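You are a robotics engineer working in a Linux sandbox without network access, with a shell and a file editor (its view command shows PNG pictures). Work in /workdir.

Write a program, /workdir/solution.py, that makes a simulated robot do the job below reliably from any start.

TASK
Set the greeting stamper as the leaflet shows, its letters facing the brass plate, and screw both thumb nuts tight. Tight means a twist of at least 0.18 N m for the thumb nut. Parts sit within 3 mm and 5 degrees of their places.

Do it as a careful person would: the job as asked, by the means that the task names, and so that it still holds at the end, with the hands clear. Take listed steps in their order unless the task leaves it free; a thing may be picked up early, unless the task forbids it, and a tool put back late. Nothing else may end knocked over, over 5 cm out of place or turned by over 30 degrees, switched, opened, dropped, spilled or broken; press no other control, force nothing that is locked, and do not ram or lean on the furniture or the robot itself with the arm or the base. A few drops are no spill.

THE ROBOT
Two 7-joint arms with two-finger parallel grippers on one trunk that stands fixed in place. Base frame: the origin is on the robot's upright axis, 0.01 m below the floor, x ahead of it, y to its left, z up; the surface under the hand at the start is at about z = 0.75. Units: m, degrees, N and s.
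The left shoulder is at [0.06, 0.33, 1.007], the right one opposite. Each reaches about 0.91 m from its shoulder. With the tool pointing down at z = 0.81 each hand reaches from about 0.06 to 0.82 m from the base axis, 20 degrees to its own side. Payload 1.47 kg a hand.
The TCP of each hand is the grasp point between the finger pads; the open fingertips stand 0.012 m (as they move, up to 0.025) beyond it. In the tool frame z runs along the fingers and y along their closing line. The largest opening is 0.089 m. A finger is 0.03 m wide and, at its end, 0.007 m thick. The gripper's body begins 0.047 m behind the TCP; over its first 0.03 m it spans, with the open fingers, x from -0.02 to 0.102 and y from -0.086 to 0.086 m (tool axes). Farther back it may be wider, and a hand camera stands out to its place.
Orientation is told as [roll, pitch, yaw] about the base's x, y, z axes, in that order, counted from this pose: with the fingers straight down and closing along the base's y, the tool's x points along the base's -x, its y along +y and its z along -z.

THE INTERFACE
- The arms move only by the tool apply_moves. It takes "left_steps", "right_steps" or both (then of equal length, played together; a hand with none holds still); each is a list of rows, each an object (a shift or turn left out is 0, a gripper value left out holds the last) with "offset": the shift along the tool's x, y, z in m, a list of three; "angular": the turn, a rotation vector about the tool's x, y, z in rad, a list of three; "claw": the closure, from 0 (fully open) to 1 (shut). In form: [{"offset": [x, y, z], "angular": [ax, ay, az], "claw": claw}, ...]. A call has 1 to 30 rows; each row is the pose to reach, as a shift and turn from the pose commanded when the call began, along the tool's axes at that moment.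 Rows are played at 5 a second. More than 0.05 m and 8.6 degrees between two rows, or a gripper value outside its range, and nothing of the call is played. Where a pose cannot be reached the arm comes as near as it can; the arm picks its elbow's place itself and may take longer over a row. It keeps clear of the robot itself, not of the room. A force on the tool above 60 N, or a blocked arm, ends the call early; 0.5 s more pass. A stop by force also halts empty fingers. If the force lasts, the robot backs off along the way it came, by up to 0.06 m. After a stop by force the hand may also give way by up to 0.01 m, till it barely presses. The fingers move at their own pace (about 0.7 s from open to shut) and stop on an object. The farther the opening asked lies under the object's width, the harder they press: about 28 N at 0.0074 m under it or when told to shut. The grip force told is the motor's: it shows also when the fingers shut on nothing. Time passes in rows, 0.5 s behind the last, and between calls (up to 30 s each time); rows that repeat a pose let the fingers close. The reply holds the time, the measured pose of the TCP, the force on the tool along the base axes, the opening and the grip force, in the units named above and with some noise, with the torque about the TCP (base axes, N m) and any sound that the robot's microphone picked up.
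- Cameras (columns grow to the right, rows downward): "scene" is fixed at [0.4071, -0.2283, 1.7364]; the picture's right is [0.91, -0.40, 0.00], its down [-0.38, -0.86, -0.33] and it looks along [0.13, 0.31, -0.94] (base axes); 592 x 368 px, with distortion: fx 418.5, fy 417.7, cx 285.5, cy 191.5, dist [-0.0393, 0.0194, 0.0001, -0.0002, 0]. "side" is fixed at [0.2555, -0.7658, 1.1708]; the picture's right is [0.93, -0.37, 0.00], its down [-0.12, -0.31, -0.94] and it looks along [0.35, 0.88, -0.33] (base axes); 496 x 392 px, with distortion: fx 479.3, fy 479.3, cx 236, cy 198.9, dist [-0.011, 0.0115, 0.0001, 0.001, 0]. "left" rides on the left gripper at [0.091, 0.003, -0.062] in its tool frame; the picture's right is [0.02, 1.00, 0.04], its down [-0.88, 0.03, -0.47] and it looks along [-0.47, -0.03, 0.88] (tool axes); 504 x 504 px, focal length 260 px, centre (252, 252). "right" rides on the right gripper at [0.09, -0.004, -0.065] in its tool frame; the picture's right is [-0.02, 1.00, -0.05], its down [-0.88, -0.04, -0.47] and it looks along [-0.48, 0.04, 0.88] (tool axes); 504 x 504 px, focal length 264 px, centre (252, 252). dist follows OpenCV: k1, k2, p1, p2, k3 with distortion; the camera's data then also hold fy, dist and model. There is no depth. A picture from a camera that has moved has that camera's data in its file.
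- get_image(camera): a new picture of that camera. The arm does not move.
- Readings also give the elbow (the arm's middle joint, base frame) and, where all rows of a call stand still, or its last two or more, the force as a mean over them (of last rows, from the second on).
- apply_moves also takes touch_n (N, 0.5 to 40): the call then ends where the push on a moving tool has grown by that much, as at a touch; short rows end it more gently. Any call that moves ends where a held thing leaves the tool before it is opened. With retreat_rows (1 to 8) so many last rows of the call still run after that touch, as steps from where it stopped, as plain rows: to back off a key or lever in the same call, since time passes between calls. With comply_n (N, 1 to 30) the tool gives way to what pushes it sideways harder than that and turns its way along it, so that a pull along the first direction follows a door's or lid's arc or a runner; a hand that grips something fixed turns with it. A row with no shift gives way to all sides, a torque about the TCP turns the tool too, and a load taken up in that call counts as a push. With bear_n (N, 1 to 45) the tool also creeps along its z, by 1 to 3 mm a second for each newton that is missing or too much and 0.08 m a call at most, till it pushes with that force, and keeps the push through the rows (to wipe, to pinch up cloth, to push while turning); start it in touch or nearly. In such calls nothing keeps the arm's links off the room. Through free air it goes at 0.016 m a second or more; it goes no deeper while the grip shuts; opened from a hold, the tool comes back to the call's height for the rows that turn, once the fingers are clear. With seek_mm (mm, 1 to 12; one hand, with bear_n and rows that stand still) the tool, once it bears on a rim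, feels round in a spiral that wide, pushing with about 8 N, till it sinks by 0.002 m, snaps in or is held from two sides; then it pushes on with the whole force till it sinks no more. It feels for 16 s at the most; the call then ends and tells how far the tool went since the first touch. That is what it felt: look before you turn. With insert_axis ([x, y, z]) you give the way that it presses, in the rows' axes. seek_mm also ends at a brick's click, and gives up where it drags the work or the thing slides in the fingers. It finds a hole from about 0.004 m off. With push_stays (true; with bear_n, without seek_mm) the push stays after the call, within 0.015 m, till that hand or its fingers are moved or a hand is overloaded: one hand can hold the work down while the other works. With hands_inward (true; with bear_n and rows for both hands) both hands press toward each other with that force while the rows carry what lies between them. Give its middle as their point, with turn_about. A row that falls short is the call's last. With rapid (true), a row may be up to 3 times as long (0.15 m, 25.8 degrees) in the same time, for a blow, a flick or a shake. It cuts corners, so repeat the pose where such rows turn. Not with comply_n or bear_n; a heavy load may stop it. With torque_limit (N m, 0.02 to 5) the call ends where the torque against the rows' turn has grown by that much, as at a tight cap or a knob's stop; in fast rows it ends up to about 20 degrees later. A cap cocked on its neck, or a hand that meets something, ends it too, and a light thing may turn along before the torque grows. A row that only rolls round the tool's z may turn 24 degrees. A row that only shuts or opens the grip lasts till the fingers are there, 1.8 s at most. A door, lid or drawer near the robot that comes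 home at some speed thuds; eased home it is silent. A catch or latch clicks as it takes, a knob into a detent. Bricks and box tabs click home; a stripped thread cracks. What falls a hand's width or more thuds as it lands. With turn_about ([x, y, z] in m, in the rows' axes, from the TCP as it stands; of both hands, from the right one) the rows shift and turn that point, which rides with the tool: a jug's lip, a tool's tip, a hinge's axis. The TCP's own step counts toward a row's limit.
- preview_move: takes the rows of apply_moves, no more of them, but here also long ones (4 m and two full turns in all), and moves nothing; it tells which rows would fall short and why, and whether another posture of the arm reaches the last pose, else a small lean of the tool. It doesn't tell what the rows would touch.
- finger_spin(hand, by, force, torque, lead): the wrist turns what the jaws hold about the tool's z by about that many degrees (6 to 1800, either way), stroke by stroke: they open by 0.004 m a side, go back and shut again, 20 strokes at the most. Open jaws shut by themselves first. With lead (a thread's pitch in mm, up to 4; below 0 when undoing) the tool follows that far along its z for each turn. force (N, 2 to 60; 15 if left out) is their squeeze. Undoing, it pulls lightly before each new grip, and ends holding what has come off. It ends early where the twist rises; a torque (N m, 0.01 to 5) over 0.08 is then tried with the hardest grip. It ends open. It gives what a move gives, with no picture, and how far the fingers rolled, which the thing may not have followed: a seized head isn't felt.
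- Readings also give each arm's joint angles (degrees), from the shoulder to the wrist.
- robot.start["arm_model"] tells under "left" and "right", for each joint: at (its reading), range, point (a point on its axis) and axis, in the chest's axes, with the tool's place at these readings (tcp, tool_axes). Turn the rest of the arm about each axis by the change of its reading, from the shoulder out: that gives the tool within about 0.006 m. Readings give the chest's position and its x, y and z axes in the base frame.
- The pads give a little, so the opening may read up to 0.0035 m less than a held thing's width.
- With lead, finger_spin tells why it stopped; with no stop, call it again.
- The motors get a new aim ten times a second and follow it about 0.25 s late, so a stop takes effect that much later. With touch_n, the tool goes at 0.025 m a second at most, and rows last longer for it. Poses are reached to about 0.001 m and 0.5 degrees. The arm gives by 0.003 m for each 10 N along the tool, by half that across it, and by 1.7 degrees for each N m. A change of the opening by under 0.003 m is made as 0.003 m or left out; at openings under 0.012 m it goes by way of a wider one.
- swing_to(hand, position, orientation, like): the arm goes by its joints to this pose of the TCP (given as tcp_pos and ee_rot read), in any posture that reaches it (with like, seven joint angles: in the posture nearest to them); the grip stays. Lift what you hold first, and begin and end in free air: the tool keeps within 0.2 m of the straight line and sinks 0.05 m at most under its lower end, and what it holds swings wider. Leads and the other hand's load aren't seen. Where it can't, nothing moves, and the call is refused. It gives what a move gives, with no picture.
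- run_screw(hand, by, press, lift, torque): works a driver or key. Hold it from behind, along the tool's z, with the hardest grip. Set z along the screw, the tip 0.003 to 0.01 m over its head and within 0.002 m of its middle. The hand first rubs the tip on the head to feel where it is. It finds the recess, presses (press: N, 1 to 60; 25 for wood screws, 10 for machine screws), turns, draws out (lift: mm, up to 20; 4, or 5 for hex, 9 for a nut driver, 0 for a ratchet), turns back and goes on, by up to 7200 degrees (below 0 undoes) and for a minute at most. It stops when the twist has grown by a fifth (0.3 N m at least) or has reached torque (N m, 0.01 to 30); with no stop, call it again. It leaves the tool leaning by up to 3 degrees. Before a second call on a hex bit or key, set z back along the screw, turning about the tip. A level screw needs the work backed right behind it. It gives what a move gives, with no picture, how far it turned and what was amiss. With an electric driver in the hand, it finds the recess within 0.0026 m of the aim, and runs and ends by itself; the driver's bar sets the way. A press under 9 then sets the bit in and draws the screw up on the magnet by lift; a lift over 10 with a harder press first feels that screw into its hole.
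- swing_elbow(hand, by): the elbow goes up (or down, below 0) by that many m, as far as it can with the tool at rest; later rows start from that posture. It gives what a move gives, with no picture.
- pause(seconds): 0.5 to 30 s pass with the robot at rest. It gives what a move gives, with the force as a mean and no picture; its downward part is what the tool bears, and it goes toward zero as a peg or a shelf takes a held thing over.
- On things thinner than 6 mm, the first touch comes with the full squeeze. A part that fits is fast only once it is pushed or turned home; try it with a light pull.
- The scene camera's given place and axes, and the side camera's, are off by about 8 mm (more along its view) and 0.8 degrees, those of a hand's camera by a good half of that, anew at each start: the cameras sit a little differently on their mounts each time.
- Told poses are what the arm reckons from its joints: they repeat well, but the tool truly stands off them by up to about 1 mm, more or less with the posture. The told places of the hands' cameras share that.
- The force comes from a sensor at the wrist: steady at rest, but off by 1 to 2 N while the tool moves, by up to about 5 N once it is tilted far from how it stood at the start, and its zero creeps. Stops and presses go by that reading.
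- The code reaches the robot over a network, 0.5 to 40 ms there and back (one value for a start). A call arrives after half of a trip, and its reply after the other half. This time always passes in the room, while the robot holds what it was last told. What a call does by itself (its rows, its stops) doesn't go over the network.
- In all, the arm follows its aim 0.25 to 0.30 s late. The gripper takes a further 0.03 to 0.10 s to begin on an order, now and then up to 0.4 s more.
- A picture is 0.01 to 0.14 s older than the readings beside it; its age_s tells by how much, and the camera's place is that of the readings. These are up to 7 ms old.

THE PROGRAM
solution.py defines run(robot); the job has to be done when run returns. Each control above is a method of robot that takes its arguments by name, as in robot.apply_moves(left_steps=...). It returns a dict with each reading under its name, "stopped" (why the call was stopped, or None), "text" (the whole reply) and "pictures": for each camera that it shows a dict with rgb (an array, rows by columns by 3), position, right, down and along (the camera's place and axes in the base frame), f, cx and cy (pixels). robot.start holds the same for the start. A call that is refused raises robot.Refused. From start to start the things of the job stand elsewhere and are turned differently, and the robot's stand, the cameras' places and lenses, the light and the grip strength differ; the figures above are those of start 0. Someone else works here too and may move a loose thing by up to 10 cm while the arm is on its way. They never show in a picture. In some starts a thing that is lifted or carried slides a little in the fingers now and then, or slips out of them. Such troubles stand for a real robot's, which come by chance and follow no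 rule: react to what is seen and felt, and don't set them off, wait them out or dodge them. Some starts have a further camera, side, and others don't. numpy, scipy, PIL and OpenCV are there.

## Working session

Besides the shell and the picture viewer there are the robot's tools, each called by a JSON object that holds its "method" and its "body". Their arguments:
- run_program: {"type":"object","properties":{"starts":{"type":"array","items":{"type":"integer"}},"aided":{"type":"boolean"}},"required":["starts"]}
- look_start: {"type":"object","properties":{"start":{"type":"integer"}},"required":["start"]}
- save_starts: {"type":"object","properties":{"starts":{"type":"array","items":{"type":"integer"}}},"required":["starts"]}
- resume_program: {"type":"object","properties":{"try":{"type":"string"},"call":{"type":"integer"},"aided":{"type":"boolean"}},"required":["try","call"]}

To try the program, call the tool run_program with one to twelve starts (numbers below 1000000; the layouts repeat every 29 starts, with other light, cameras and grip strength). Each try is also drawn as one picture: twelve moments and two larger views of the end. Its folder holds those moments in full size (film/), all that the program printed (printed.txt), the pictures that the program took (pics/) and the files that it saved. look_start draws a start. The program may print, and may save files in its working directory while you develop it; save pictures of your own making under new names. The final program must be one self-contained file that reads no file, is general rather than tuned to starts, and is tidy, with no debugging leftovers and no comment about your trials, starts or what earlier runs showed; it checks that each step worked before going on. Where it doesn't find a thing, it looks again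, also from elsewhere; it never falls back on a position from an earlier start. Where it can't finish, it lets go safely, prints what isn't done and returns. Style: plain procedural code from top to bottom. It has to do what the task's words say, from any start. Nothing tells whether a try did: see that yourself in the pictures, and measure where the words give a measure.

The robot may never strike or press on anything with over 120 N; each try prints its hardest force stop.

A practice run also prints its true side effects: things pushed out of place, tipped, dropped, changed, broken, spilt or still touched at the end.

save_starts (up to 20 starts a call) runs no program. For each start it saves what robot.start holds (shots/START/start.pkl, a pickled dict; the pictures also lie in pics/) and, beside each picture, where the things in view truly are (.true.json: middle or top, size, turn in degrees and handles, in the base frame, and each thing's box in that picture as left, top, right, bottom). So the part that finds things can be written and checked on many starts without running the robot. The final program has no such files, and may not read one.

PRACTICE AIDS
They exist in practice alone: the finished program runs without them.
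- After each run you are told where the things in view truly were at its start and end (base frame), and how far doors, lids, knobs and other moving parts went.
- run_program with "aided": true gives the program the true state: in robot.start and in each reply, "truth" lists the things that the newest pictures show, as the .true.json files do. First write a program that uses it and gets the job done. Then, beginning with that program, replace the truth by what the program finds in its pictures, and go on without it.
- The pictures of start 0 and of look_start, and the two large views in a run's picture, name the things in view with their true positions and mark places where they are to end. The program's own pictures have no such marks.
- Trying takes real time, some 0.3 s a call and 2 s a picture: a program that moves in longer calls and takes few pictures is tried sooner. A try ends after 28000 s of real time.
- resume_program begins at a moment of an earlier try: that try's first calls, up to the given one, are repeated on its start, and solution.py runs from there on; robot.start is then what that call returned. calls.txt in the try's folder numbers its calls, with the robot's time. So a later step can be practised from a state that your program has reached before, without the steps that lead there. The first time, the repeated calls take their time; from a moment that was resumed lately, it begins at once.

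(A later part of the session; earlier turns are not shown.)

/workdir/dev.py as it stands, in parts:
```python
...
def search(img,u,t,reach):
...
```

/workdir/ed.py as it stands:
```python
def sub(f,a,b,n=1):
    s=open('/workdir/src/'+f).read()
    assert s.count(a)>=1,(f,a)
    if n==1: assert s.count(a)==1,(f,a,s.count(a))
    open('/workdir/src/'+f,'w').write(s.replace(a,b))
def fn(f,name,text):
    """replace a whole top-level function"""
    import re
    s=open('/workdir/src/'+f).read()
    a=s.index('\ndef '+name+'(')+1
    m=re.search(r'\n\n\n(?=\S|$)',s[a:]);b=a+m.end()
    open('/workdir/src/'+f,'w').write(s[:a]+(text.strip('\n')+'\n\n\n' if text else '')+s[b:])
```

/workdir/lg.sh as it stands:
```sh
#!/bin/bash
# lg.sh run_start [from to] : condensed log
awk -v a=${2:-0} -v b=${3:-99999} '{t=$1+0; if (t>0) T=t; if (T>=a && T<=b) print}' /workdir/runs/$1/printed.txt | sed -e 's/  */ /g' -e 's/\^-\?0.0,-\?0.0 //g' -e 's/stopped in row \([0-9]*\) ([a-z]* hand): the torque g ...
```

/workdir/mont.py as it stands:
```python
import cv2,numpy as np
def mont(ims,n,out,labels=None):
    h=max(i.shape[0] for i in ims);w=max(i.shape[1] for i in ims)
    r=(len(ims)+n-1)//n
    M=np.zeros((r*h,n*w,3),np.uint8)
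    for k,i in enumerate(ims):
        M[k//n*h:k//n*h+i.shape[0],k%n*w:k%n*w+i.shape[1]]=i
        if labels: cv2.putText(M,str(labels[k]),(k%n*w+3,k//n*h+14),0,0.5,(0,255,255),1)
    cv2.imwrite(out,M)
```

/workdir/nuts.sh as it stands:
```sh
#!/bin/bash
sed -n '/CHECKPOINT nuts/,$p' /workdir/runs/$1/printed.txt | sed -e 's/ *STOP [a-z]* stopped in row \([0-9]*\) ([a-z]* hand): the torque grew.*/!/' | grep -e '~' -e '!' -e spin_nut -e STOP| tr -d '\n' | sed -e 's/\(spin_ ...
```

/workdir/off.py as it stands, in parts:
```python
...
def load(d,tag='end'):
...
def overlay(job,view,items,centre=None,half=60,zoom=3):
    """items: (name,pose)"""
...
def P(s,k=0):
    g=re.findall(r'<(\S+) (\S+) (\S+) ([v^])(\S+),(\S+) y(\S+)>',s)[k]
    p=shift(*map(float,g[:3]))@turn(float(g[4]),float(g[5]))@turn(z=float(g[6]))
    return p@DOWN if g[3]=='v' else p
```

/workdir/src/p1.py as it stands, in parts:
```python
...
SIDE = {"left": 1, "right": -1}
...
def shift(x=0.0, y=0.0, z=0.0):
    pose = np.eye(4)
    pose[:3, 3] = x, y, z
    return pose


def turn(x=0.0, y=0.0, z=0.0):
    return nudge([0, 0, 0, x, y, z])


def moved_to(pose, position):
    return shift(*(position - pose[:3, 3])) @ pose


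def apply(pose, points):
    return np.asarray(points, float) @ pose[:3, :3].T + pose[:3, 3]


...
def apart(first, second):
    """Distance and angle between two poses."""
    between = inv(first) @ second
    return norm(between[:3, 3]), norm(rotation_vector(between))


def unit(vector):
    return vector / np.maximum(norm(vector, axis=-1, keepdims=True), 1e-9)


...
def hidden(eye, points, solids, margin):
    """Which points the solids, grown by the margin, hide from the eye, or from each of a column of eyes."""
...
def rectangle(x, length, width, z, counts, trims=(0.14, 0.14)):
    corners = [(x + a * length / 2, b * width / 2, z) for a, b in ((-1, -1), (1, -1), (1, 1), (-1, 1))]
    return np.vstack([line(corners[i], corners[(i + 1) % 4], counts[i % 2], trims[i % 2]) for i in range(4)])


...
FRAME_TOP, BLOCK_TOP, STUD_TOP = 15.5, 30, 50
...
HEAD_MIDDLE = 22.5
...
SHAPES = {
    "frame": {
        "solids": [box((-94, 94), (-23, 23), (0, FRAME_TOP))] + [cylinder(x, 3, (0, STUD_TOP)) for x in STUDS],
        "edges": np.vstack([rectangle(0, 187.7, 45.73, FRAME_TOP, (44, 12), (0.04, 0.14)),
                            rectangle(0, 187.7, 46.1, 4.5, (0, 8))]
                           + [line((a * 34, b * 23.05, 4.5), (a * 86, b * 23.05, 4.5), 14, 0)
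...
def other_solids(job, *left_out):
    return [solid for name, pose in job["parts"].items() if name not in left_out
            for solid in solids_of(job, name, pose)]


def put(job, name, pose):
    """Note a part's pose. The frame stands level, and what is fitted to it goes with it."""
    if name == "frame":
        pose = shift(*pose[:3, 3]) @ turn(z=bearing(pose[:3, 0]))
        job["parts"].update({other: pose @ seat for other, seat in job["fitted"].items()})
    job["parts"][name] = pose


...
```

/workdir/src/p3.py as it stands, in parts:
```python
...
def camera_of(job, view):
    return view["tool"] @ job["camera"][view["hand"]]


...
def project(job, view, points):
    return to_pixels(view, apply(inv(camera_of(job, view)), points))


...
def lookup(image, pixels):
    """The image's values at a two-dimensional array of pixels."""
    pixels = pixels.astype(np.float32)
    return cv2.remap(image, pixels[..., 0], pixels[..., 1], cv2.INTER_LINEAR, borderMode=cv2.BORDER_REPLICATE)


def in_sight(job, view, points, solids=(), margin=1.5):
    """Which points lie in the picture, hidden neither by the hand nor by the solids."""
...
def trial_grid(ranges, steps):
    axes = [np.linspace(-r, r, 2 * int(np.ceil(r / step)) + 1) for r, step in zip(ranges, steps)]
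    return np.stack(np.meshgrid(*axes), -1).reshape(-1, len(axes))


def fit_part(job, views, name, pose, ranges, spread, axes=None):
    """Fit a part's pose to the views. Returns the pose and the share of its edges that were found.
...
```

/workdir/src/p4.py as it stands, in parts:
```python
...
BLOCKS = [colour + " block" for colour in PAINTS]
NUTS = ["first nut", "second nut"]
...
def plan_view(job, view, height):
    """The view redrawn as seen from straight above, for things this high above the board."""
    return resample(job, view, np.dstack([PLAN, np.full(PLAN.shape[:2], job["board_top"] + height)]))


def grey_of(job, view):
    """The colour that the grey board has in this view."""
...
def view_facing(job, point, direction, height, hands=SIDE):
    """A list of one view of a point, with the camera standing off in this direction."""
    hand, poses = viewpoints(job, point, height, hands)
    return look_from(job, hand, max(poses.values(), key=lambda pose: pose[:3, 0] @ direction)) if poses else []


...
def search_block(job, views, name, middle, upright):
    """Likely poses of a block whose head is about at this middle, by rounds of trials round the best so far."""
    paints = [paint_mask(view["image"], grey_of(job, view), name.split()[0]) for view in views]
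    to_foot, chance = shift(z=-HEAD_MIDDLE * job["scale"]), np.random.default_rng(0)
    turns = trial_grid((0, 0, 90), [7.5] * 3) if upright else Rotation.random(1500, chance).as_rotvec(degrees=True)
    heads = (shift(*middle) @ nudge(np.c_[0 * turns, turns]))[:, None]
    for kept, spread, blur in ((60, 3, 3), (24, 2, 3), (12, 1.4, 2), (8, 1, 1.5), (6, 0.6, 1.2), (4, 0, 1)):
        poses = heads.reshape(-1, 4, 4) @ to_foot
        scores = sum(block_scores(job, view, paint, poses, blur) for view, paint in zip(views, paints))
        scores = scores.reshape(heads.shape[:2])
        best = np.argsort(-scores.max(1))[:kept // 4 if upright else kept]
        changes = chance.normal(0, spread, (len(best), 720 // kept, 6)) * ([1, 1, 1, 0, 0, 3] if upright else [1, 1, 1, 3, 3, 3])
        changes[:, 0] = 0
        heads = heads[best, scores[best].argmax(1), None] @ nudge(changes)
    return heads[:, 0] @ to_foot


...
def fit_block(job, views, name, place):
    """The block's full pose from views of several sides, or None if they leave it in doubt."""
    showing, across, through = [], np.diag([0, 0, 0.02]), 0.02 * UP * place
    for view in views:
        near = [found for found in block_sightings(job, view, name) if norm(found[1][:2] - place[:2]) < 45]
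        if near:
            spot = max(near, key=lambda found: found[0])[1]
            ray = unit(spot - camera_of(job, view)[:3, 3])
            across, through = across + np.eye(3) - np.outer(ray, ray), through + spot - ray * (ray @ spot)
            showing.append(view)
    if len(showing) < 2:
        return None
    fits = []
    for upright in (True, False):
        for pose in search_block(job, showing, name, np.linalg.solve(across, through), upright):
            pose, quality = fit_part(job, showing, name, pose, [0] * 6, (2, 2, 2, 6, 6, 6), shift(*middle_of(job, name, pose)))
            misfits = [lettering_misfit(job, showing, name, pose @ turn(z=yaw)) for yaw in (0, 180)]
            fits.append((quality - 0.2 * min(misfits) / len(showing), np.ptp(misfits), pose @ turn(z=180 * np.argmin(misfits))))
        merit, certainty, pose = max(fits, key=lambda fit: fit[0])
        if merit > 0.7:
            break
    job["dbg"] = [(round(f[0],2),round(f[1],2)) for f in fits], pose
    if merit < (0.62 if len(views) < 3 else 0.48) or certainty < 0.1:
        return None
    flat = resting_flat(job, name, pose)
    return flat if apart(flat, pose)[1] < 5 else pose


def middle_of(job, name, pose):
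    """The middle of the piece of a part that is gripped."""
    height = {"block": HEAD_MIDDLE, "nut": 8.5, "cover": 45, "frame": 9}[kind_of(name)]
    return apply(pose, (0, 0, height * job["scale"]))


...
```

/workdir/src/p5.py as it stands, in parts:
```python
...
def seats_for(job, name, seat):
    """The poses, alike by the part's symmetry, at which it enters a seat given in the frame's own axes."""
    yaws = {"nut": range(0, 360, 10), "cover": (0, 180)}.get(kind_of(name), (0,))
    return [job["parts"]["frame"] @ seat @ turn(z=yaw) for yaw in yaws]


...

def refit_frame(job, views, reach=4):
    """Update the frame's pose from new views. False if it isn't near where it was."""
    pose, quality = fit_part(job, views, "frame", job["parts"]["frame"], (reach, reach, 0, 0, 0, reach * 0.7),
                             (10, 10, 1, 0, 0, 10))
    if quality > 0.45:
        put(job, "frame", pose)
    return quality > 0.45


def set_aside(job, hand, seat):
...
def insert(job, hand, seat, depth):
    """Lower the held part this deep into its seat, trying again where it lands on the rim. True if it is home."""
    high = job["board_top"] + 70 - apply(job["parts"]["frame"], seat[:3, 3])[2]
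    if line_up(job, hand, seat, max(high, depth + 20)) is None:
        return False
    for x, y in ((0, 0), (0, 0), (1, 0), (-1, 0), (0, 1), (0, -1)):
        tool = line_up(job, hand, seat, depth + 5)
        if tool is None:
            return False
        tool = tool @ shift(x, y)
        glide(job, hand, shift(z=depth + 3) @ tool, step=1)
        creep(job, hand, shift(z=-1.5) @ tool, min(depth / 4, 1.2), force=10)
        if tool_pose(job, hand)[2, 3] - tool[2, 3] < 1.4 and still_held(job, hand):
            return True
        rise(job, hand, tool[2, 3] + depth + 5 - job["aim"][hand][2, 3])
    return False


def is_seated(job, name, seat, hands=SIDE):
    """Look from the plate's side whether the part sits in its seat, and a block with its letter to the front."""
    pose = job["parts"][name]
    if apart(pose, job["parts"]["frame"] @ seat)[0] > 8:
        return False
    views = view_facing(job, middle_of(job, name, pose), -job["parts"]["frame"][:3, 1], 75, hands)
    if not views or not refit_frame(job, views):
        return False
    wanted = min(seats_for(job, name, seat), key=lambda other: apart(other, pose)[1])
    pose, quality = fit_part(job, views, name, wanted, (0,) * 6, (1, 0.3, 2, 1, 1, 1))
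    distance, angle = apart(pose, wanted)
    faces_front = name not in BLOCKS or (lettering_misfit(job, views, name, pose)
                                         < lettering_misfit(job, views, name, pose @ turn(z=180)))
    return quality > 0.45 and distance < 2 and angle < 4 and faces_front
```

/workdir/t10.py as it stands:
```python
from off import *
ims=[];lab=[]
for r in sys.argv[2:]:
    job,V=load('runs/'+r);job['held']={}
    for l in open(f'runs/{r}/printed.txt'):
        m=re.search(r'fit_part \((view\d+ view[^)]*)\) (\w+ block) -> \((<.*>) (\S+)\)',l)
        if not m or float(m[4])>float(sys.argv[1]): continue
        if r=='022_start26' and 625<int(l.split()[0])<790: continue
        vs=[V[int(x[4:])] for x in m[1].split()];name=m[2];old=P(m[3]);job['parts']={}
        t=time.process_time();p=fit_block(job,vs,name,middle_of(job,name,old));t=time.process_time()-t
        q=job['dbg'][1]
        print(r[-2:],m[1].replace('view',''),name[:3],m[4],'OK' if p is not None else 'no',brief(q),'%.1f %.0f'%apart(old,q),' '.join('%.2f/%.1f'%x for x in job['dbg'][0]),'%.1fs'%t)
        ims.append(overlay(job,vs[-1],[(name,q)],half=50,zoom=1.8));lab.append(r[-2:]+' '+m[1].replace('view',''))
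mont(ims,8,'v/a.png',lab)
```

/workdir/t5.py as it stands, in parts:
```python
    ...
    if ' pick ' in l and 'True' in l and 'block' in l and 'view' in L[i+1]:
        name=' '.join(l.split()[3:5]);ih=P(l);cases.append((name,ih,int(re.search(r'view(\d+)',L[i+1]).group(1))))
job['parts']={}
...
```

View /workdir/v/a.png

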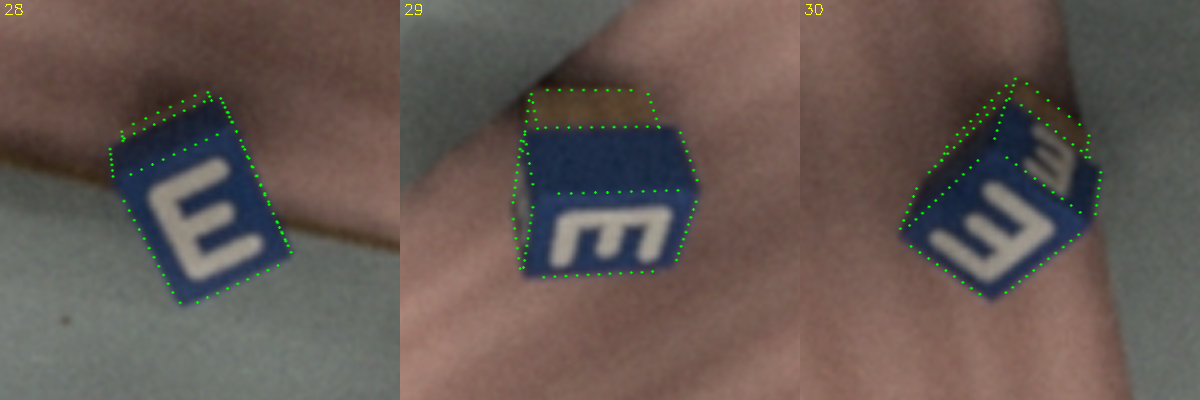

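```bash
cd /workdir && cat > t11.py <<'E'
from off import *
rows=[]
u, v = trial_grid((1, 1), (0.125, 0.125)).T;one=1+0*u
for r in ['022_start0','022_start3','022_start12','022_start26']:
    job,V=load('runs/'+r);job['held']={}
    done=set()
    for l in open(f'runs/{r}/printed.txt'):
        m=re.search(r'fit_part \((view\d+ view[^)]*)\) (\w+ block) -> \((<.*>) (\S+)\)',l)
        if not m: continue
        if r=='022_start26' and 625<int(l.split()[0])<790: continue
        vs=[V[int(x[4:])] for x in m[1].split()];name=m[2];old=P(m[3]);job['parts']={}
        pose=fit_block(job,vs,name,middle_of(job,name,old))
        if pose is None: continue
        for view in vs:
            if view['n'] in done: continue
            done.add(view['n'])
            faces=[('top',(0,0,1),np.c_[8*u,10.5*v,30*one]),('rubber',(0,0,-1),np.c_[6*u,8*v,0*one])]
            for s in (-1,1):
                faces+=[('back' if s>0 else 'front',(0,s,0),np.c_[8*u,s*14*one,22.5+4.5*v]),('side',(s,0,0),np.c_[s*11*one,10*u,22.5+4.5*v])]
            for look,normal,points in faces:
                eye = apply(inv(pose), camera_of(job, view)[:3, 3]) / job["scale"]
                places = apply(pose, points * job["scale"])
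                seen = ~hidden(eye, points, SHAPES["block"]["solids"], -0.2) & in_sight(job, view, places, other_solids(job, name))
                weight = (unit(eye - points.mean(0)) @ normal - 0.12) * seen.mean()
                if weight>0.05:
                    c=(lookup(view["image"], project(job, view, places[seen])[None])/grey_of(job,view)).min(2)
                    a,b=np.percentile(c,[15,88])
                    rows.append((look,name[:3],r[-2:],view['n'],round(weight,2),round((b+.05)/(a+.05),2)))
for look in ('top','front','back','side','rubber'):
    R=sorted([x for x in rows if x[0]==look],key=lambda x:x[-1])
    print(look,len(R),np.percentile([x[-1] for x in R],[0,10,50,90,100]))
    for x in (R[:6] if look in('top','front') else R[-6:]): print('   ',*x)
E
python t11.py
```

```text
top 78 [1.58 2.75 3.29 4.03 5.06]
    top blu 26 77 0.08 1.58
    top blu 26 81 0.25 1.87
    top blu 26 112 0.25 1.99
    top blu 26 86 0.27 2.0
    top blu 26 79 0.27 2.1
    top pur 26 21 0.62 2.33
front 27 [1.14 2.09 2.87 3.75 4.32]
    front blu 26 28 0.26 1.14
    front blu 26 81 0.24 1.73
    front blu 26 86 0.27 2.04
    front blu 26 79 0.25 2.13
    front blu 26 74 0.26 2.14
    front blu 26 112 0.29 2.24
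back 39 [1.04 1.09 1.13 1.19 1.31]
    back blu 26 77 0.46 1.17
    back pur 12 42 0.73 1.19
    back pur 12 35 0.88 1.21
    back ora t0 38 0.07 1.24
    back ora 12 20 0.14 1.28
    back ora 26 31 0.07 1.31
side 69 [1.06 1.08 1.11 1.18 1.26]
    side pur 12 42 0.29 1.2
    side red 26 55 0.07 1.2
    side blu 26 84 0.61 1.2
    side blu 26 30 0.1 1.21
    side blu 26 81 0.66 1.21
    side blu 26 83 0.68 1.26
rubber 7 [1.23 1.26 1.4  1.77 1.79]
    rubber blu 26 75 0.5 1.28
    rubber pur t0 37 0.31 1.31
    rubber blu 26 113 0.41 1.4
    rubber blu 26 85 0.41 1.48
    rubber blu 26 78 0.3 1.76
    rubber blu 26 82 0.33 1.79
```

```bash
cd /workdir && python - <<'E'
from ed import *
fn('p4.py','block_faces','''
def block_faces():
    """Patches on the faces of a block's head, as (does it bear a letter, outward normal, points)."""
    u, v = trial_grid((1, 1), (0.125, 0.125)).T
    one, height = np.ones(len(u)), HEAD_MIDDLE + 4.5 * v
    return ([(True, (0, 0, 1), np.c_[8 * u, 10.5 * v, BLOCK_TOP * one])]
            + [(side < 0, (0, side, 0), np.c_[8 * u, side * 14 * one, height]) for side in (-1, 1)]
            + [(False, (side, 0, 0), np.c_[side * 11 * one, 10 * u, height]) for side in (-1, 1)])
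''')
fn('p4.py','lettering_misfit','''
def lettering_misfit(job, views, name, pose):
    """How badly the block's lettered and plain faces agree with the views if it has this pose."""
    misfit = 0.0
    for view, (lettered, normal, points) in itertools.product(views, block_faces()):
        eye = apply(inv(pose), camera_of(job, view)[:3, 3]) / job["scale"]
        places = apply(pose, points * job["scale"])
        seen = ~hidden(eye, points, SHAPES["block"]["solids"], -0.2) & in_sight(job, view, places, other_solids(job, name))
        weight = (unit(eye - points.mean(0)) @ normal - 0.12) * seen.mean()
        if weight > 0.05:
            colours = lookup(view["image"], project(job, view, places[seen])[None]) / grey_of(job, view)
            dark, pale = np.percentile(colours.min(2), (15, 88)) + 0.05
            misfit += weight * abs(lettered - np.clip(2 * (pale / dark - 1.25), 0, 1))
    return misfit
''')
E
python t10.py 1.0 022_start0 022_start3 022_start12 022_start26
```

```text
t0 20 21 gre 0.88 OK <556.4 -284.8 756.4 ^-0.6,-0.1 y-2.4> 0.1 0 0.90/0.2 0.2s
t0 28 29 red 0.96 OK <620.6 -273.1 755.9 ^0.4,-0.6 y2.2> 0.1 0 0.96/0.4 0.2s
t0 34 35 blu 0.83 OK <512.0 138.0 755.9 ^-0.1,-0.2 y-0.2> 0.2 0 0.87/0.1 0.2s
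t0 36 37 pur 0.52 OK <478.4 240.9 762.0 ^-47.1,-76.4 y-31.5> 13.3 36 0.49/0.1 0.89/0.1 0.87/0.1 0.69/0.1 0.41/0.0 0.9s
t0 38 39 ora 0.89 OK <608.3 256.2 755.8 ^-1.0,-0.2 y77.9> 0.2 0 0.91/0.5 0.2s
t0 43 44 red 0.88 OK <570.4 136.0 755.7 ^-0.0,-0.6 y89.6> 0.0 0 0.90/0.7 0.2s
t0 50 51 pur 0.79 OK <567.3 151.0 767.8 ^89.7,2.9 y92.3> 0.1 0 0.32/0.3 0.79/0.3 0.79/0.3 0.79/0.3 0.79/0.3 0.9s
t0 53 54 pur 0.89 OK <569.6 135.7 755.5 ^-0.1,-0.8 y-90.6> 0.0 0 0.88/0.7 0.2s
t0 60 61 gre 0.93 OK <589.1 117.7 756.0 ^0.4,-1.0 y134.8> 0.1 0 0.92/0.4 0.2s
t0 63 64 gre 0.89 OK <588.2 117.8 755.8 ^0.5,-0.6 y75.1> 0.0 0 0.89/0.6 0.2s
t3 22 23 ora 0.76 OK <536.7 -215.4 737.4 ^-0.7,0.3 y-31.7> 0.1 0 0.75/0.2 0.2s
t3 24 25 blu 0.86 OK <564.3 -91.9 737.0 ^-1.1,0.2 y24.0> 0.2 1 0.83/0.3 0.2s
t3 30 31 pur 0.91 OK <624.1 106.2 737.2 ^-0.4,-0.5 y-87.3> 0.2 0 0.93/0.6 0.2s
t3 32 33 red 0.88 OK <779.5 302.0 737.4 ^0.4,-0.3 y162.5> 0.1 0 0.88/0.4 0.2s
t3 34 35 gre 0.58 OK <657.5 311.8 737.3 ^-0.3,-0.8 y115.8> 4.0 12 0.82/0.6 0.2s
t3 46 47 red 0.91 OK <648.6 174.4 737.6 ^0.7,-0.8 y59.6> 0.1 0 0.93/0.4 0.2s
t3 61 62 gre 0.89 OK <641.0 146.9 737.3 ^0.4,-0.2 y149.4> 0.0 0 0.88/0.3 0.2s
t3 68 69 ora 0.76 OK <602.9 4.5 737.3 ^0.3,-0.3 y-59.6> 0.2 0 0.78/0.5 0.2s
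t3 73 74 ora 0.89 OK <646.1 169.7 737.5 ^1.1,-0.2 y75.0> 0.2 0 0.88/0.5 0.2s
12 20 21 ora 0.84 OK <568.1 -256.8 748.6 ^-1.4,0.3 y89.2> 0.1 0 0.79/0.5 0.2s
12 24 25 red 0.77 OK <544.5 -186.5 748.7 ^-1.0,-0.9 y32.6> 1.0 3 0.81/0.4 0.2s
12 30 31 blu 0.76 OK <524.9 48.8 753.4 ^18.8,-71.4 y-75.6> 1.5 2 0.52/0.2 0.80/1.2 0.80/1.2 0.81/1.2 0.84/1.2 1.0s
12 32 33 gre 0.88 OK <767.8 204.5 749.0 ^-1.1,-0.5 y-91.6> 0.4 1 0.88/0.4 0.2s
12 34 35 pur 0.55 OK <513.3 213.7 748.9 ^-17.2,-48.2 y-110.4> 4.1 11 0.23/0.2 0.63/1.1 0.62/1.2 0.65/1.1 0.64/1.1 0.9s
12 41 42 pur 0.75 OK <573.5 62.3 758.7 ^-72.2,-17.5 y-165.9> 0.1 0 0.35/0.6 0.75/1.4 0.75/1.4 0.75/1.4 0.56/0.6 0.9s
12 44 45 pur 0.89 OK <572.3 74.3 748.8 ^0.4,-0.6 y134.6> 0.2 0 0.88/0.4 0.2s
12 51 52 gre 0.94 OK <591.3 113.2 749.0 ^0.4,0.4 y165.2> 0.1 0 0.93/0.3 0.2s
12 58 59 blu 0.93 OK <591.2 113.3 749.0 ^0.0,-1.0 y135.4> 0.3 1 0.93/0.4 0.2s
12 67 68 ora 0.94 OK <590.9 113.9 749.2 ^0.1,0.3 y-134.5> 0.2 0 0.96/0.4 0.2s
26 20 21 pur 0.86 OK <670.7 -217.9 740.0 ^-0.6,-0.1 y-149.3> 0.1 0 0.88/0.4 0.2s
26 24 25 gre 0.85 OK <603.5 -62.4 740.4 ^-0.4,-0.7 y-69.6> 0.5 2 0.89/0.6 0.2s
26 28 29 blu 0.41 OK <531.6 87.3 737.2 ^1.3,-13.2 y143.0> 24.2 173 0.79/0.3 0.2s
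26 28 29 30 blu 0.55 OK <531.5 87.1 737.3 ^1.0,-13.0 y142.7> 5.0 14 0.74/0.7 0.2s
26 31 32 ora 0.39 OK <529.0 317.3 739.9 ^-0.1,-0.0 y96.8> 23.8 169 0.85/0.5 0.2s
26 31 32 33 ora 0.36 OK <529.1 317.6 740.0 ^0.4,-0.2 y96.6> 23.9 68 0.83/0.7 0.2s
26 35 36 ora 0.59 OK <529.2 317.4 740.0 ^0.5,-0.1 y96.6> 4.0 179 0.84/0.6 0.2s
26 35 36 37 ora 0.40 OK <529.2 317.2 739.9 ^0.2,-0.5 y96.2> 24.5 69 0.81/0.6 0.2s
26 46 47 ora 0.50 OK <529.2 317.8 740.1 ^1.1,0.1 y95.8> 6.4 18 0.79/0.6 0.2s
26 48 49 red 0.84 OK <591.9 320.1 740.6 ^0.4,-0.9 y-144.2> 0.4 1 0.89/0.2 0.2s
26 54 55 red 0.74 OK <560.3 142.0 740.4 ^1.3,-0.7 y46.1> 0.2 1 0.79/0.4 0.2s
26 63 64 pur 0.81 OK <598.0 58.9 740.5 ^1.8,-0.2 y-129.1> 0.2 0 0.79/0.4 0.2s
26 74 75 blu 0.40 OK <520.1 96.8 745.5 ^-55.5,-73.6 y143.1> 7.8 129 0.42/0.2 0.51/0.2 0.51/0.2 0.67/0.2 0.47/0.2 0.9s
26 74 75 76 blu 0.48 OK <519.8 96.6 745.0 ^-55.8,-71.8 y142.0> 3.7 114 0.47/0.4 0.60/0.7 0.69/0.7 0.63/0.7 0.63/0.7 1.3s
26 77 78 blu 0.28 OK <519.1 97.0 742.5 ^-52.8,-66.2 y144.1> 10.0 76 0.37/0.2 0.65/0.5 0.67/0.5 0.41/0.1 0.41/0.1 0.9s
26 77 78 79 blu 0.38 OK <519.5 96.6 745.2 ^-56.8,-70.2 y142.5> 6.2 90 0.41/0.1 0.67/0.7 0.66/0.7 0.42/0.5 0.42/0.2 1.3s
26 81 82 blu 0.31 no <505.1 107.0 726.0 ^-4.2,-1.4 y144.7> 15.6 100 0.58/0.1 0.55/0.2 0.43/0.2 0.41/0.1 0.36/0.1 0.9s
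26 81 82 83 blu 0.51 OK <519.5 96.6 744.8 ^-55.7,-70.2 y142.1> 0.8 82 0.51/0.0 0.69/0.6 0.69/0.6 0.68/0.6 0.40/0.3 1.3s
26 84 85 blu 0.25 no <519.5 96.8 745.0 ^-55.4,-71.2 y143.3> 11.6 81 0.49/0.2 0.61/0.5 0.48/0.1 0.44/0.4 0.44/0.2 0.9s
26 84 85 86 blu 0.50 OK <519.5 96.7 745.0 ^-55.6,-71.0 y142.3> 0.6 81 0.47/0.0 0.68/0.7 0.41/0.0 0.39/0.1 0.37/0.5 1.3s
26 112 113 blu 0.30 no <514.7 105.0 729.9 ^-11.4,-14.7 y145.7> 3.3 90 0.52/0.2 0.48/0.2 0.50/0.3 0.43/0.2 0.53/0.3 0.8s
26 112 113 114 blu 0.51 OK <522.4 100.1 744.9 ^-51.2,-73.9 y145.4> 1.0 82 0.43/0.1 0.70/0.7 0.70/0.7 0.39/0.3 0.39/0.3 1.2s
```

```bash
cd /workdir && python - <<'E'
from ed import *
sub('p4.py','Rotation.random(1500, chance)','Rotation.random(3000, chance)')
sub('p4.py','((60, 3, 3), (24, 2, 3), (12, 1.4, 2), (8, 1, 1.5), (6, 0.6, 1.2), (4, 0, 1))','((120, 3, 3), (60, 2, 3), (30, 1.4, 2), (16, 1, 1.5), (12, 0.6, 1.2), (8, 0, 1))')
sub('p4.py','720 // kept','1440 // kept')
sub('p4.py','''    if merit < (0.62 if len(views) < 3 else 0.48) or certainty < 0.1:''','''    if (merit < 0.5 or certainty < 0.1) if len(views) > 2 else (merit < 0.7 or certainty < 0.2):''')
E
python t10.py 0.6 022_start0 022_start12 022_start26 | cut -c1-150; grep -n blue runs/022_start26/printed.txt | sed -e 's/  */ /g' | cut -c1-150 | head -20; ./lg.sh 022_start12 700 790 | head -40
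```

```text
t0 36 37 pur 0.52 no <478.5 240.9 761.9 ^-47.0,-76.4 y-31.5> 13.2 36 0.51/0.1 0.51/0.1 0.89/0.1 0.88/0.2 0.69/0.1 0.68/0.1 0.43/0.1 0.35/0.2 0.43/0.0 
12 34 35 pur 0.55 OK <520.0 211.1 753.1 ^-24.9,-69.7 y-109.3> 4.7 12 0.27/0.1 0.26/0.1 0.91/1.4 0.90/1.4 0.92/1.4 0.91/1.4 0.64/1.1 0.64/1.1 0.57/0.6 
26 28 29 blu 0.41 OK <531.6 87.3 737.2 ^1.4,-13.3 y143.0> 24.2 173 0.79/0.3 0.81/0.3 0.3s
26 28 29 30 blu 0.55 OK <531.6 87.2 737.3 ^1.1,-13.2 y142.8> 5.0 14 0.75/0.7 0.75/0.7 0.3s
26 31 32 ora 0.39 OK <529.1 317.3 739.9 ^-0.1,-0.1 y96.8> 23.8 169 0.76/0.5 0.86/0.5 0.3s
26 31 32 33 ora 0.36 OK <529.1 317.6 740.0 ^0.3,-0.2 y96.6> 23.9 68 0.83/0.7 0.83/0.7 0.3s
26 35 36 ora 0.59 OK <529.1 317.4 740.1 ^0.5,0.1 y96.4> 4.0 179 0.86/0.6 0.85/0.6 0.3s
26 35 36 37 ora 0.40 OK <529.2 317.2 739.9 ^0.2,-0.5 y96.2> 24.5 69 0.80/0.6 0.83/0.6 0.3s
26 46 47 ora 0.50 OK <529.2 317.9 740.1 ^1.2,0.1 y95.7> 6.4 18 0.78/0.6 0.79/0.6 0.3s
26 74 75 blu 0.40 no <506.6 106.3 725.3 ^-10.7,-12.9 y142.4> 31.8 142 0.43/0.2 0.46/0.2 0.51/0.2 0.52/0.2 0.51/0.2 0.51/0.2 0.51/0.2 0.43/0.2 0.51/0.2
26 74 75 76 blu 0.48 OK <519.4 96.6 744.1 ^-55.1,-69.8 y141.9> 4.4 114 0.46/0.4 0.46/0.4 0.60/0.7 0.61/0.7 0.60/0.7 0.60/0.7 0.60/0.7 0.60/0.7 0.59/0.
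26 77 78 blu 0.28 no <519.1 97.1 742.5 ^-52.7,-66.3 y144.1> 10.0 76 0.44/0.3 0.28/0.4 0.64/0.5 0.66/0.5 0.63/0.5 0.64/0.5 0.64/0.5 0.66/0.5 0.65/0.5 0
26 77 78 79 blu 0.38 OK <519.6 96.7 745.2 ^-56.8,-70.3 y141.8> 6.2 91 0.41/0.1 0.41/0.0 0.67/0.7 0.66/0.7 0.66/0.7 0.67/0.7 0.66/0.7 0.65/0.7 0.39/0.1
26 81 82 blu 0.31 no <505.2 107.1 726.0 ^-3.9,-1.5 y144.7> 15.6 100 0.57/0.1 0.59/0.1 0.44/0.2 0.45/0.2 0.50/0.2 0.44/0.2 0.39/0.2 0.42/0.1 0.49/0.2 0
26 81 82 83 blu 0.51 OK <519.5 96.6 744.8 ^-55.8,-70.2 y141.8> 0.8 82 0.51/0.1 0.52/0.1 0.69/0.6 0.68/0.6 0.39/0.3 0.40/0.3 0.41/0.5 0.41/0.2 0.41/0.5
26 84 85 blu 0.25 no <519.4 97.2 743.4 ^-52.2,-68.8 y144.0> 10.4 80 0.49/0.2 0.40/0.2 0.61/0.5 0.63/0.5 0.61/0.5 0.62/0.5 0.61/0.5 0.59/0.5 0.50/0.1 0
26 84 85 86 blu 0.50 OK <519.5 96.7 745.0 ^-55.5,-70.9 y141.9> 0.6 81 0.47/0.0 0.47/0.0 0.69/0.7 0.68/0.7 0.69/0.7 0.44/0.5 0.40/0.1 0.42/0.0 0.41/0.0
26 112 113 blu 0.30 no <504.4 112.2 726.0 ^0.7,2.5 y145.7> 15.3 98 0.54/0.3 0.53/0.3 0.49/0.3 0.46/0.3 0.48/0.3 0.51/0.3 0.45/0.3 0.52/0.3 0.48/0.3 0.
26 112 113 114 blu 0.51 OK <522.4 100.1 745.0 ^-51.1,-74.0 y145.4> 1.0 82 0.44/0.1 0.44/0.1 0.70/0.7 0.70/0.7 0.38/0.3 0.41/0.5 0.38/0.3 0.42/0.6 0.42
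8: 122 read_order -> (red block purple block green block blue block orange block) 
23: 195 fit_part (view28 view29) blue block -> (<544.4 75.7 754.1 ^-39.5,-68.4 y-34.1> 0.41) 
24: 200 fit_part (view28 view29 view30) blue block -> (<534.7 90.6 739.0 ^11.6,-22.4 y144.9> 0.55) 
25: 200 examine blue block <525.9 87.9 739.9 ^-0.0,0.0 y0.0> -> True <534.7 90.6 739.0 ^11.6,-22.4 y144.9>
26: 200 locate blue block -> True 
132:CHECKPOINT blue 552.1
133: 552 is_seated blue block <22.8 0.0 1.2 ^-0.0,0.0 y0.0> -> False 
134: 552 choose_grip blue block -> (left <7.0 0.0 41.3 v-0.0,0.0 y0.0> 26.60) 
135: 560 fit_part (view73) blue block -> (<537.8 91.6 739.0 ^11.3,-22.5 y144.4> 0.30) 
136: 560 pick left blue block -> False None w88.4
137: 571 fit_part (view74 view75) blue block -> (<517.8 94.8 752.7 ^-60.5,-80.3 y-88.2> 0.40) 
138: 577 fit_part (view74 view75 view76) blue block -> (<518.4 95.9 748.3 ^-57.0,-75.2 y-103.0> 0.48) 
139: 577 examine blue block <534.7 90.6 739.0 ^11.6,-22.4 y144.9> -> True <518.4 95.9 748.3 ^-57.0,-75.2 y-103.0>
140: 577 locate blue block -> True 
141: 577 is_seated blue block <22.8 0.0 1.2 ^-0.0,0.0 y0.0> -> False 
142: 577 choose_grip blue block -> None 
143: 585 fit_part (view77 view78) blue block -> (<511.3 97.2 736.3 ^-40.9,-38.7 y67.5> 0.28) 
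144: 591 fit_part (view77 view78 view79) blue block -> (<517.3 93.5 750.0 ^-75.1,-70.5 y-137.0> 0.38) 
145: 591 examine blue block <518.4 95.9 748.3 ^-57.0,-75.2 y-103.0> -> False <518.4 95.9 748.3 ^-57.0,-75.2 y-103.0>
146: 603 fit_part (view81 view82) blue block -> (<515.4 100.3 735.7 ^-33.9,-48.9 y60.0> 0.31) 
 700 fit_part (view76) frame -> (<663.7 65.5 749.3 y71.8> 0.90) 
 700 fit_part (view76) cover -> (<664.3 65.2 781.8 ^0.1,0.2 y71.9> 0.95) 
 700 is_seated cover <0.0 0.0 32.5 y0.0> -> True 
 700 fit_in cover -> True [3s] 
CHECKPOINT second 699.5
 700 is_seated second nut <-79.7 0.0 48.6 y0.0> -> False 
 700 choose_grip second nut -> (right <0.0 0.0 28.9 v-0.0,0.0 y150.0> 26.57) 
 706 fit_part (view77) second nut -> (<646.6 -258.4 748.9 y0.0> 0.71) 
 711 creep right <646.6 -258.4 777.8 v-0.0,-0.0 y150.0> -> 0.67 <646.4 -258.0 777.3 v-0.2,0.0 y150.0>[-0.6, -0.3, -0.2]
 712 pick right second nut -> True (second nut <0.1 -0.1 28.5 v-0.0,0.0 y150.0>) w26.9
 718 fit_part (view78) second nut -> (<639.2 -10.2 820.0 ^-0.0,0.1 y71.5> 0.92) 
 718 fit_part (view78) second nut -> (<639.2 -10.2 819.8 ^0.2,-0.2 y71.5> 0.93) 
 718 check_hold -> True <0.5 -0.1 28.5 v0.0,-0.0 y150.0> w26.9
 718 fit_part (view78) frame -> (<664.4 64.8 749.3 y71.8> 0.75) 
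 721 fit_part (view79) second nut -> (<639.2 -11.1 805.0 ^-0.0,0.1 y72.0> 0.96) 
 721 fit_part (view79) second nut -> (<639.3 -11.1 805.0 ^0.2,-0.1 y72.0> 0.96) 
 721 check_hold -> True <0.6 -0.0 28.5 v0.0,0.0 y150.0> w26.9
 721 fit_part (view79) frame -> (<664.2 64.9 748.7 y71.7> 0.69) 
 725 creep right <638.8 -11.2 824.3 v-0.0,0.0 y-138.3> -> 2.99 <639.0 -11.0 827.3 v-0.0,0.0 y-138.0>[-2.9, -1.4, 4.4]
 729 fit_part (view80) second nut -> (<639.1 -10.2 806.3 ^-0.1,0.1 y71.5> 0.95) 
 729 fit_part (view80) second nut -> (<639.0 -10.3 806.6 ^-1.1,1.2 y71.5> 1.00) 
 729 check_hold -> True <0.9 -0.0 28.5 v0.0,-0.0 y150.0> w26.9
 729 fit_part (view80) frame -> (<663.1 66.1 748.5 y70.9> 0.48) 
 734 creep right <636.3 -9.9 824.2 v0.0,-0.0 y-139.1> -> 3.03 <636.3 -9.8 827.2 v-0.0,0.0 y-139.0>[-2.9, -2.0, 4.0]
 738 fit_part (view81) second nut -> (<636.6 -9.7 804.2 ^-0.2,0.1 y71.0> 0.96) 
 738 fit_part (view81) second nut -> (<636.6 -9.7 804.5 ^-0.9,1.0 y71.0> 0.99) 
 738 check_hold -> True <0.9 -0.0 28.5 v0.0,-0.1 y150.0> w26.9
 738 fit_part (view81) frame -> (<662.0 66.5 747.9 y70.3> 0.60) 
 743 creep right <635.2 -8.5 823.5 v0.0,-0.1 y-139.7> -> 3.82 <635.7 -8.7 827.3 v0.0,0.1 y-139.5>[-3.0, -2.6, 5.6]
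 746 fit_part (view82) second nut -> (<635.5 -8.6 804.7 y70.1> 0.99) 
 746 fit_part (view82) second nut -> (<635.4 -8.7 804.9 ^-0.8,0.8 y70.1> 0.99) 
 746 check_hold -> True <0.9 -0.0 28.5 v0.0,-0.1 y150.0> w26.9
 746 fit_part (view82) frame -> (<661.3 67.4 747.9 y69.9> 0.58) 
 751 creep right <632.4 -8.8 823.5 v0.1,-0.1 y-140.1> -> 3.75 <632.5 -9.3 827.2 v0.3,-0.1 y-140.0>[-1.8, -1.3, 2.6]
 754 fit_part (view83) second nut -> (<634.2 -7.6 805.6 ^0.0,-0.1 y70.0> 0.91) 
 754 fit_part (view83) second nut -> (<633.9 -7.8 805.7 ^-1.2,1.4 y70.0> 0.99) 
 754 check_hold -> True <1.0 -0.1 28.5 v0.0,-0.1 y150.0> w26.9
 754 fit_part (view83) frame -> (<661.4 68.6 748.7 y71.0> 0.40) 
 764 fit_part (view84) frame -> (<669.5 65.0 747.8 y73.5> 0.02) 
 770 fit_part (view85) frame -> (<670.3 65.3 749.8 y70.8> 0.04) 
```

```bash
cd /workdir && cat > t11.py <<'E'
from off import *
ims=[]
SHAPES['block']['edges']=np.vstack([SHAPES['block']['edges'],rectangle(0,18,22,0,(6,8))])
for r,name,p,ns in [('022_start26','blue block','<519.5 96.7 745.0 ^-55.5,-70.9 y141.9>',(73,74,75,76,78,82)),('022_start0','purple block','<478.5 240.9 761.9 ^-47.0,-76.4 y-31.5>',(36,37))]:
  job,V=load('runs/'+r);job['held']={};job['parts']={}
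  for n in ns:
    ims.append(overlay(job,V[n],[(name,P(p))],half=45,zoom=4))
mont(ims,4,'v/a.png',['']*8)
E
python t11.py
```

```text
(no output)
```

View /workdir/v/a.png

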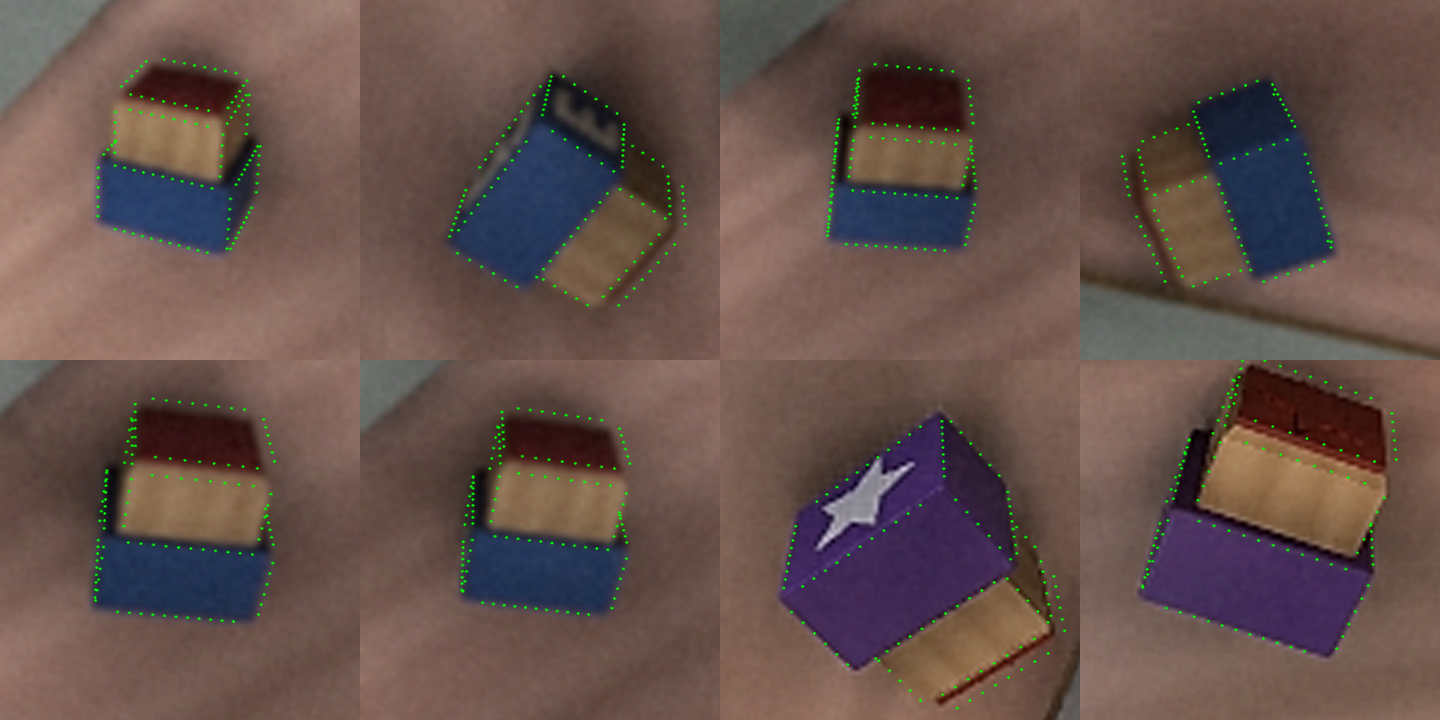

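```bash
cd /workdir && python - <<'E'
from ed import *
sub('p4.py','''    job["dbg"] = [(round(f[0],2),round(f[1],2)) for f in fits], pose
''','')
fn('p5.py','refit_frame','''
def refit_frame(job, views, reach=4):
    """Update the frame's pose from new views. False if it isn't near where it was."""
    pose = moved_to(job["parts"]["frame"], [*job["parts"]["frame"][:2, 3], job["board_top"]])
    pose, quality = fit_part(job, views, "frame", pose, (reach, reach, 0, 0, 0, reach * 0.7), (10, 10, 1, 0, 0, 10))
    if quality > 0.45:
        put(job, "frame", pose)
    return quality > 0.45
''')
sub('p5.py','tool[2, 3] < 1.4 and still_held','tool[2, 3] < 3 and still_held')
fn('p5.py','is_seated','''
def is_seated(job, name, seat, hands=SIDE):
    """Look from the plate's side whether the part sits in its seat, and a block with its letter to the front.

    If so, it is noted as fitted: a nut at the height at which it is seen on its stud.
    """
    pose = job["parts"][name]
    if apart(pose, job["parts"]["frame"] @ seat)[0] > 8:
        return False
    views = view_facing(job, middle_of(job, name, pose), -job["parts"]["frame"][:3, 1], 75, hands)
    if not views or not refit_frame(job, views):
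        return False
    wanted, travel_range = min(seats_for(job, name, seat), key=lambda other: apart(other, pose)[1]), 2 * (name in NUTS)
    pose, quality = fit_part(job, views, name, wanted, (0, 0, travel_range, 0, 0, 0), (1, 0.1, 2, 1, 1, 1),
                             moved_to(job["parts"]["frame"], wanted[:3, 3]))
    distance, angle = apart(pose, wanted)
    faces_front = name not in BLOCKS or (lettering_misfit(job, views, name, pose)
                                         < lettering_misfit(job, views, name, pose @ turn(z=180)))
    if quality < 0.45 or distance > 2 + travel_range or angle > 4 or not faces_front:
        return False
    job["fitted"][name] = shift(z=(pose - wanted)[2, 3] * (name in NUTS)) @ seat
    put(job, "frame", job["parts"]["frame"])
    return True
''')
E
cat > t12.py <<'E'
from off import *
# nut height measurement on recorded is_seated views
for r in ['022_start0','022_start3']:
    job,V=load('runs/'+r);job['held']={}
    L=open(f'runs/{r}/printed.txt').read().split('\n')
    for i,l in enumerate(L):
        if 'is_seated' in l and 'fit_part' in L[i-1] and 'frame' in L[i-2]:
            name=re.search(r'is_seated (.*?) <',l)[1];seat=P(l);n=int(re.search(r'view(\d+)',L[i-1])[1])
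            J,_=load('runs/'+r,name.split()[0] if int(l.split()[0])<1300 else 'end');J['held']={}
            put(J,'frame',P(L[i-2]));J['parts'][name]=P(L[i-1])
            refit_frame(J,[V[n]]);F=J['parts']['frame']
            wanted=min(seats_for(J,name,seat),key=lambda o:apart(o,J['parts'][name])[1]);out=[]
            for sy in (0.3,0.1,0.01):
                pose,q=fit_part(J,[V[n]],name,wanted,(0,0,2*(name in NUTS),0,0,0),(1,sy,2,1,1,1),moved_to(F,wanted[:3,3]))
                out.append(str((inv(F)@pose)[:3,3]-seat[:3,3])+' %.2f'%q)
            print(r[-2:],l.split()[0],name,'%.1f'%(seat[2,3]/J['scale']),'Fz %.1f'%(F[2,3]-J['board_top']),*out)
E
python t12.py; ./nuts.sh 022_start0 | grep -o 'spin_nut.*'; ./nuts.sh 022_start3 | grep -o 'spin_nut.*'; ls runs/022_start0 runs | head -70 | tr '\n' ' '
```

```text
t0 349 red block 1.3 Fz -0.2 [ 0.03 -0.07  0.05] 1.00 [ 0.04 -0.01 -0.  ] 1.00 [ 0.04 -0.   -0.  ] 1.00
t0 486 purple block 1.3 Fz -0.0 [-0.12 -0.03  0.21] 1.00 [-0.11 -0.    0.19] 0.98 [-0.11 -0.    0.18] 0.98
t0 610 green block 1.3 Fz -0.1 [-0.03 -0.02 -0.16] 0.96 [-0.03 -0.   -0.18] 0.96 [-0.03 -0.   -0.18] 0.96
t0 650 orange block 1.3 Fz -0.3 [ 0.09 -0.1  -0.08] 1.00 [ 0.09 -0.01 -0.17] 1.00 [ 0.09 -0.   -0.18] 1.00
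t0 688 blue block 1.3 Fz -0.1 [ 0.09 -0.05 -0.34] 0.96 [ 0.08 -0.01 -0.4 ] 0.96 [ 0.07 -0.   -0.43] 0.96
t0 732 cover 31.8 Fz -0.1 [ 0.37 -0.27  0.04] 0.97 [ 0.22 -0.03 -0.42] 0.92 [ 0.18 -0.   -0.49] 0.91
t0 824 first nut 47.2 Fz -0.2 [-0.29  0.05  0.19] 0.88 [-0.29  0.01  0.26] 0.89 [-0.29  0.    0.27] 0.91
t0 916 second nut 47.2 Fz -0.4 [-0.06 -0.   -0.44] 0.85 [-0.07 -0.   -0.43] 0.85 [-0.05 -0.   -0.43] 0.85
t0 1422 first nut 42.1 Fz -0.1 [0.09 0.06 0.44] 0.85 [0.1  0.01 0.51] 0.85 [0.1  0.   0.52] 0.84
t0 1430 second nut 42.1 Fz -0.4 [-0.2   0.03  0.64] 0.87 [-0.18  0.    0.69] 0.86 [-0.18  0.    0.69] 0.86
t3 394 red block 1.3 Fz -0.2 [ 0.16 -0.06 -0.36] 0.95 [ 0.16 -0.01 -0.44] 0.93 [ 0.16 -0.   -0.44] 0.95
t3 457 purple block 1.3 Fz -0.1 [-0.2  -0.06 -0.36] 0.96 [-0.2  -0.01 -0.42] 0.96 [-0.2  -0.   -0.42] 0.96
t3 536 green block 1.3 Fz -0.4 [ 0.15 -0.05 -0.32] 0.85 [ 0.14 -0.01 -0.37] 0.85 [ 0.15 -0.   -0.38] 0.81
t3 676 orange block 1.3 Fz -0.3 [-0.11 -0.02 -0.13] 0.86 [-0.11 -0.   -0.15] 0.86 [-0.1  -0.   -0.15] 0.86
t3 715 blue block 1.3 Fz -0.5 [ 0.2  -0.05 -0.13] 0.76 [ 0.19 -0.01 -0.15] 0.80 [ 0.2  -0.   -0.16] 0.80
t3 758 cover 31.8 Fz -0.4 [ 0.36 -0.53 -0.1 ] 0.98 [ 1.13 -0.05 -1.51] 0.89 [ 1.19 -0.   -1.62] 0.87
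t3 831 first nut 47.1 Fz -0.3 [-0.33  0.04  1.68] 0.76 [-0.35  0.01  1.76] 0.76 [-0.35  0.    1.75] 0.76
t3 918 second nut 47.1 Fz -0.4 [-0.33  0.05  1.64] 0.85 [-0.34  0.01  1.69] 0.84 [-0.34  0.    1.71] 0.84
t3 1556 first nut 42.1 Fz -0.0 [-0.22 -0.07 -0.2 ] 0.70 [-0.22 -0.01 -0.28] 0.71 [-0.23 -0.   -0.29] 0.70
t3 1568 second nut 42.1 Fz -0.1 [-0.64 -0.01  0.06] 0.84 [-0.63 -0.    0.06] 0.85 [-0.64 -0.    0.06] 0.85
spin_nut left first nut 4.90 -> (.01 1763.71)
spin_nut right second nut 8.40 -> (.27 1593.88)
spin_nut left first nut 3.50 -> (.26 8.52)
spin_nut right second nut 3.97 -> (.25 38.28)
spin_nut right first nut 4.51 -> (.02 1622.86)
spin_nut left second nut 8.01 -> (.24 2539.88)
spin_nut right first nut 3.50 -> (.25 645.11)
spin_nut left second nut 3.00 -> (.27 54.50)
runs: 003_start0 004_start1 004_start13 004_start17 004_start2 004_start25 004_start28 004_start6 004_start8 005_start2 006_start2 007_start0 007_start12 007_start16 007_start22 007_start26 007_start27 007_start3 007_start7 008_start7 009_start7 010_start7 011_start7 012_start7 013_start7 014_start7 015_start7 016_start7 017_start7 018_start7 019_start7 020_start7 021_start7 022_start0 022_start12 022_start26 022_start3  runs/022_start0: blue.pkl calls.txt cover.pkl end.pkl film film.png first.pkl green.pkl nuts.pkl orange.pkl pics printed.txt purple.pkl red.pkl second.pkl solution.py 
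```

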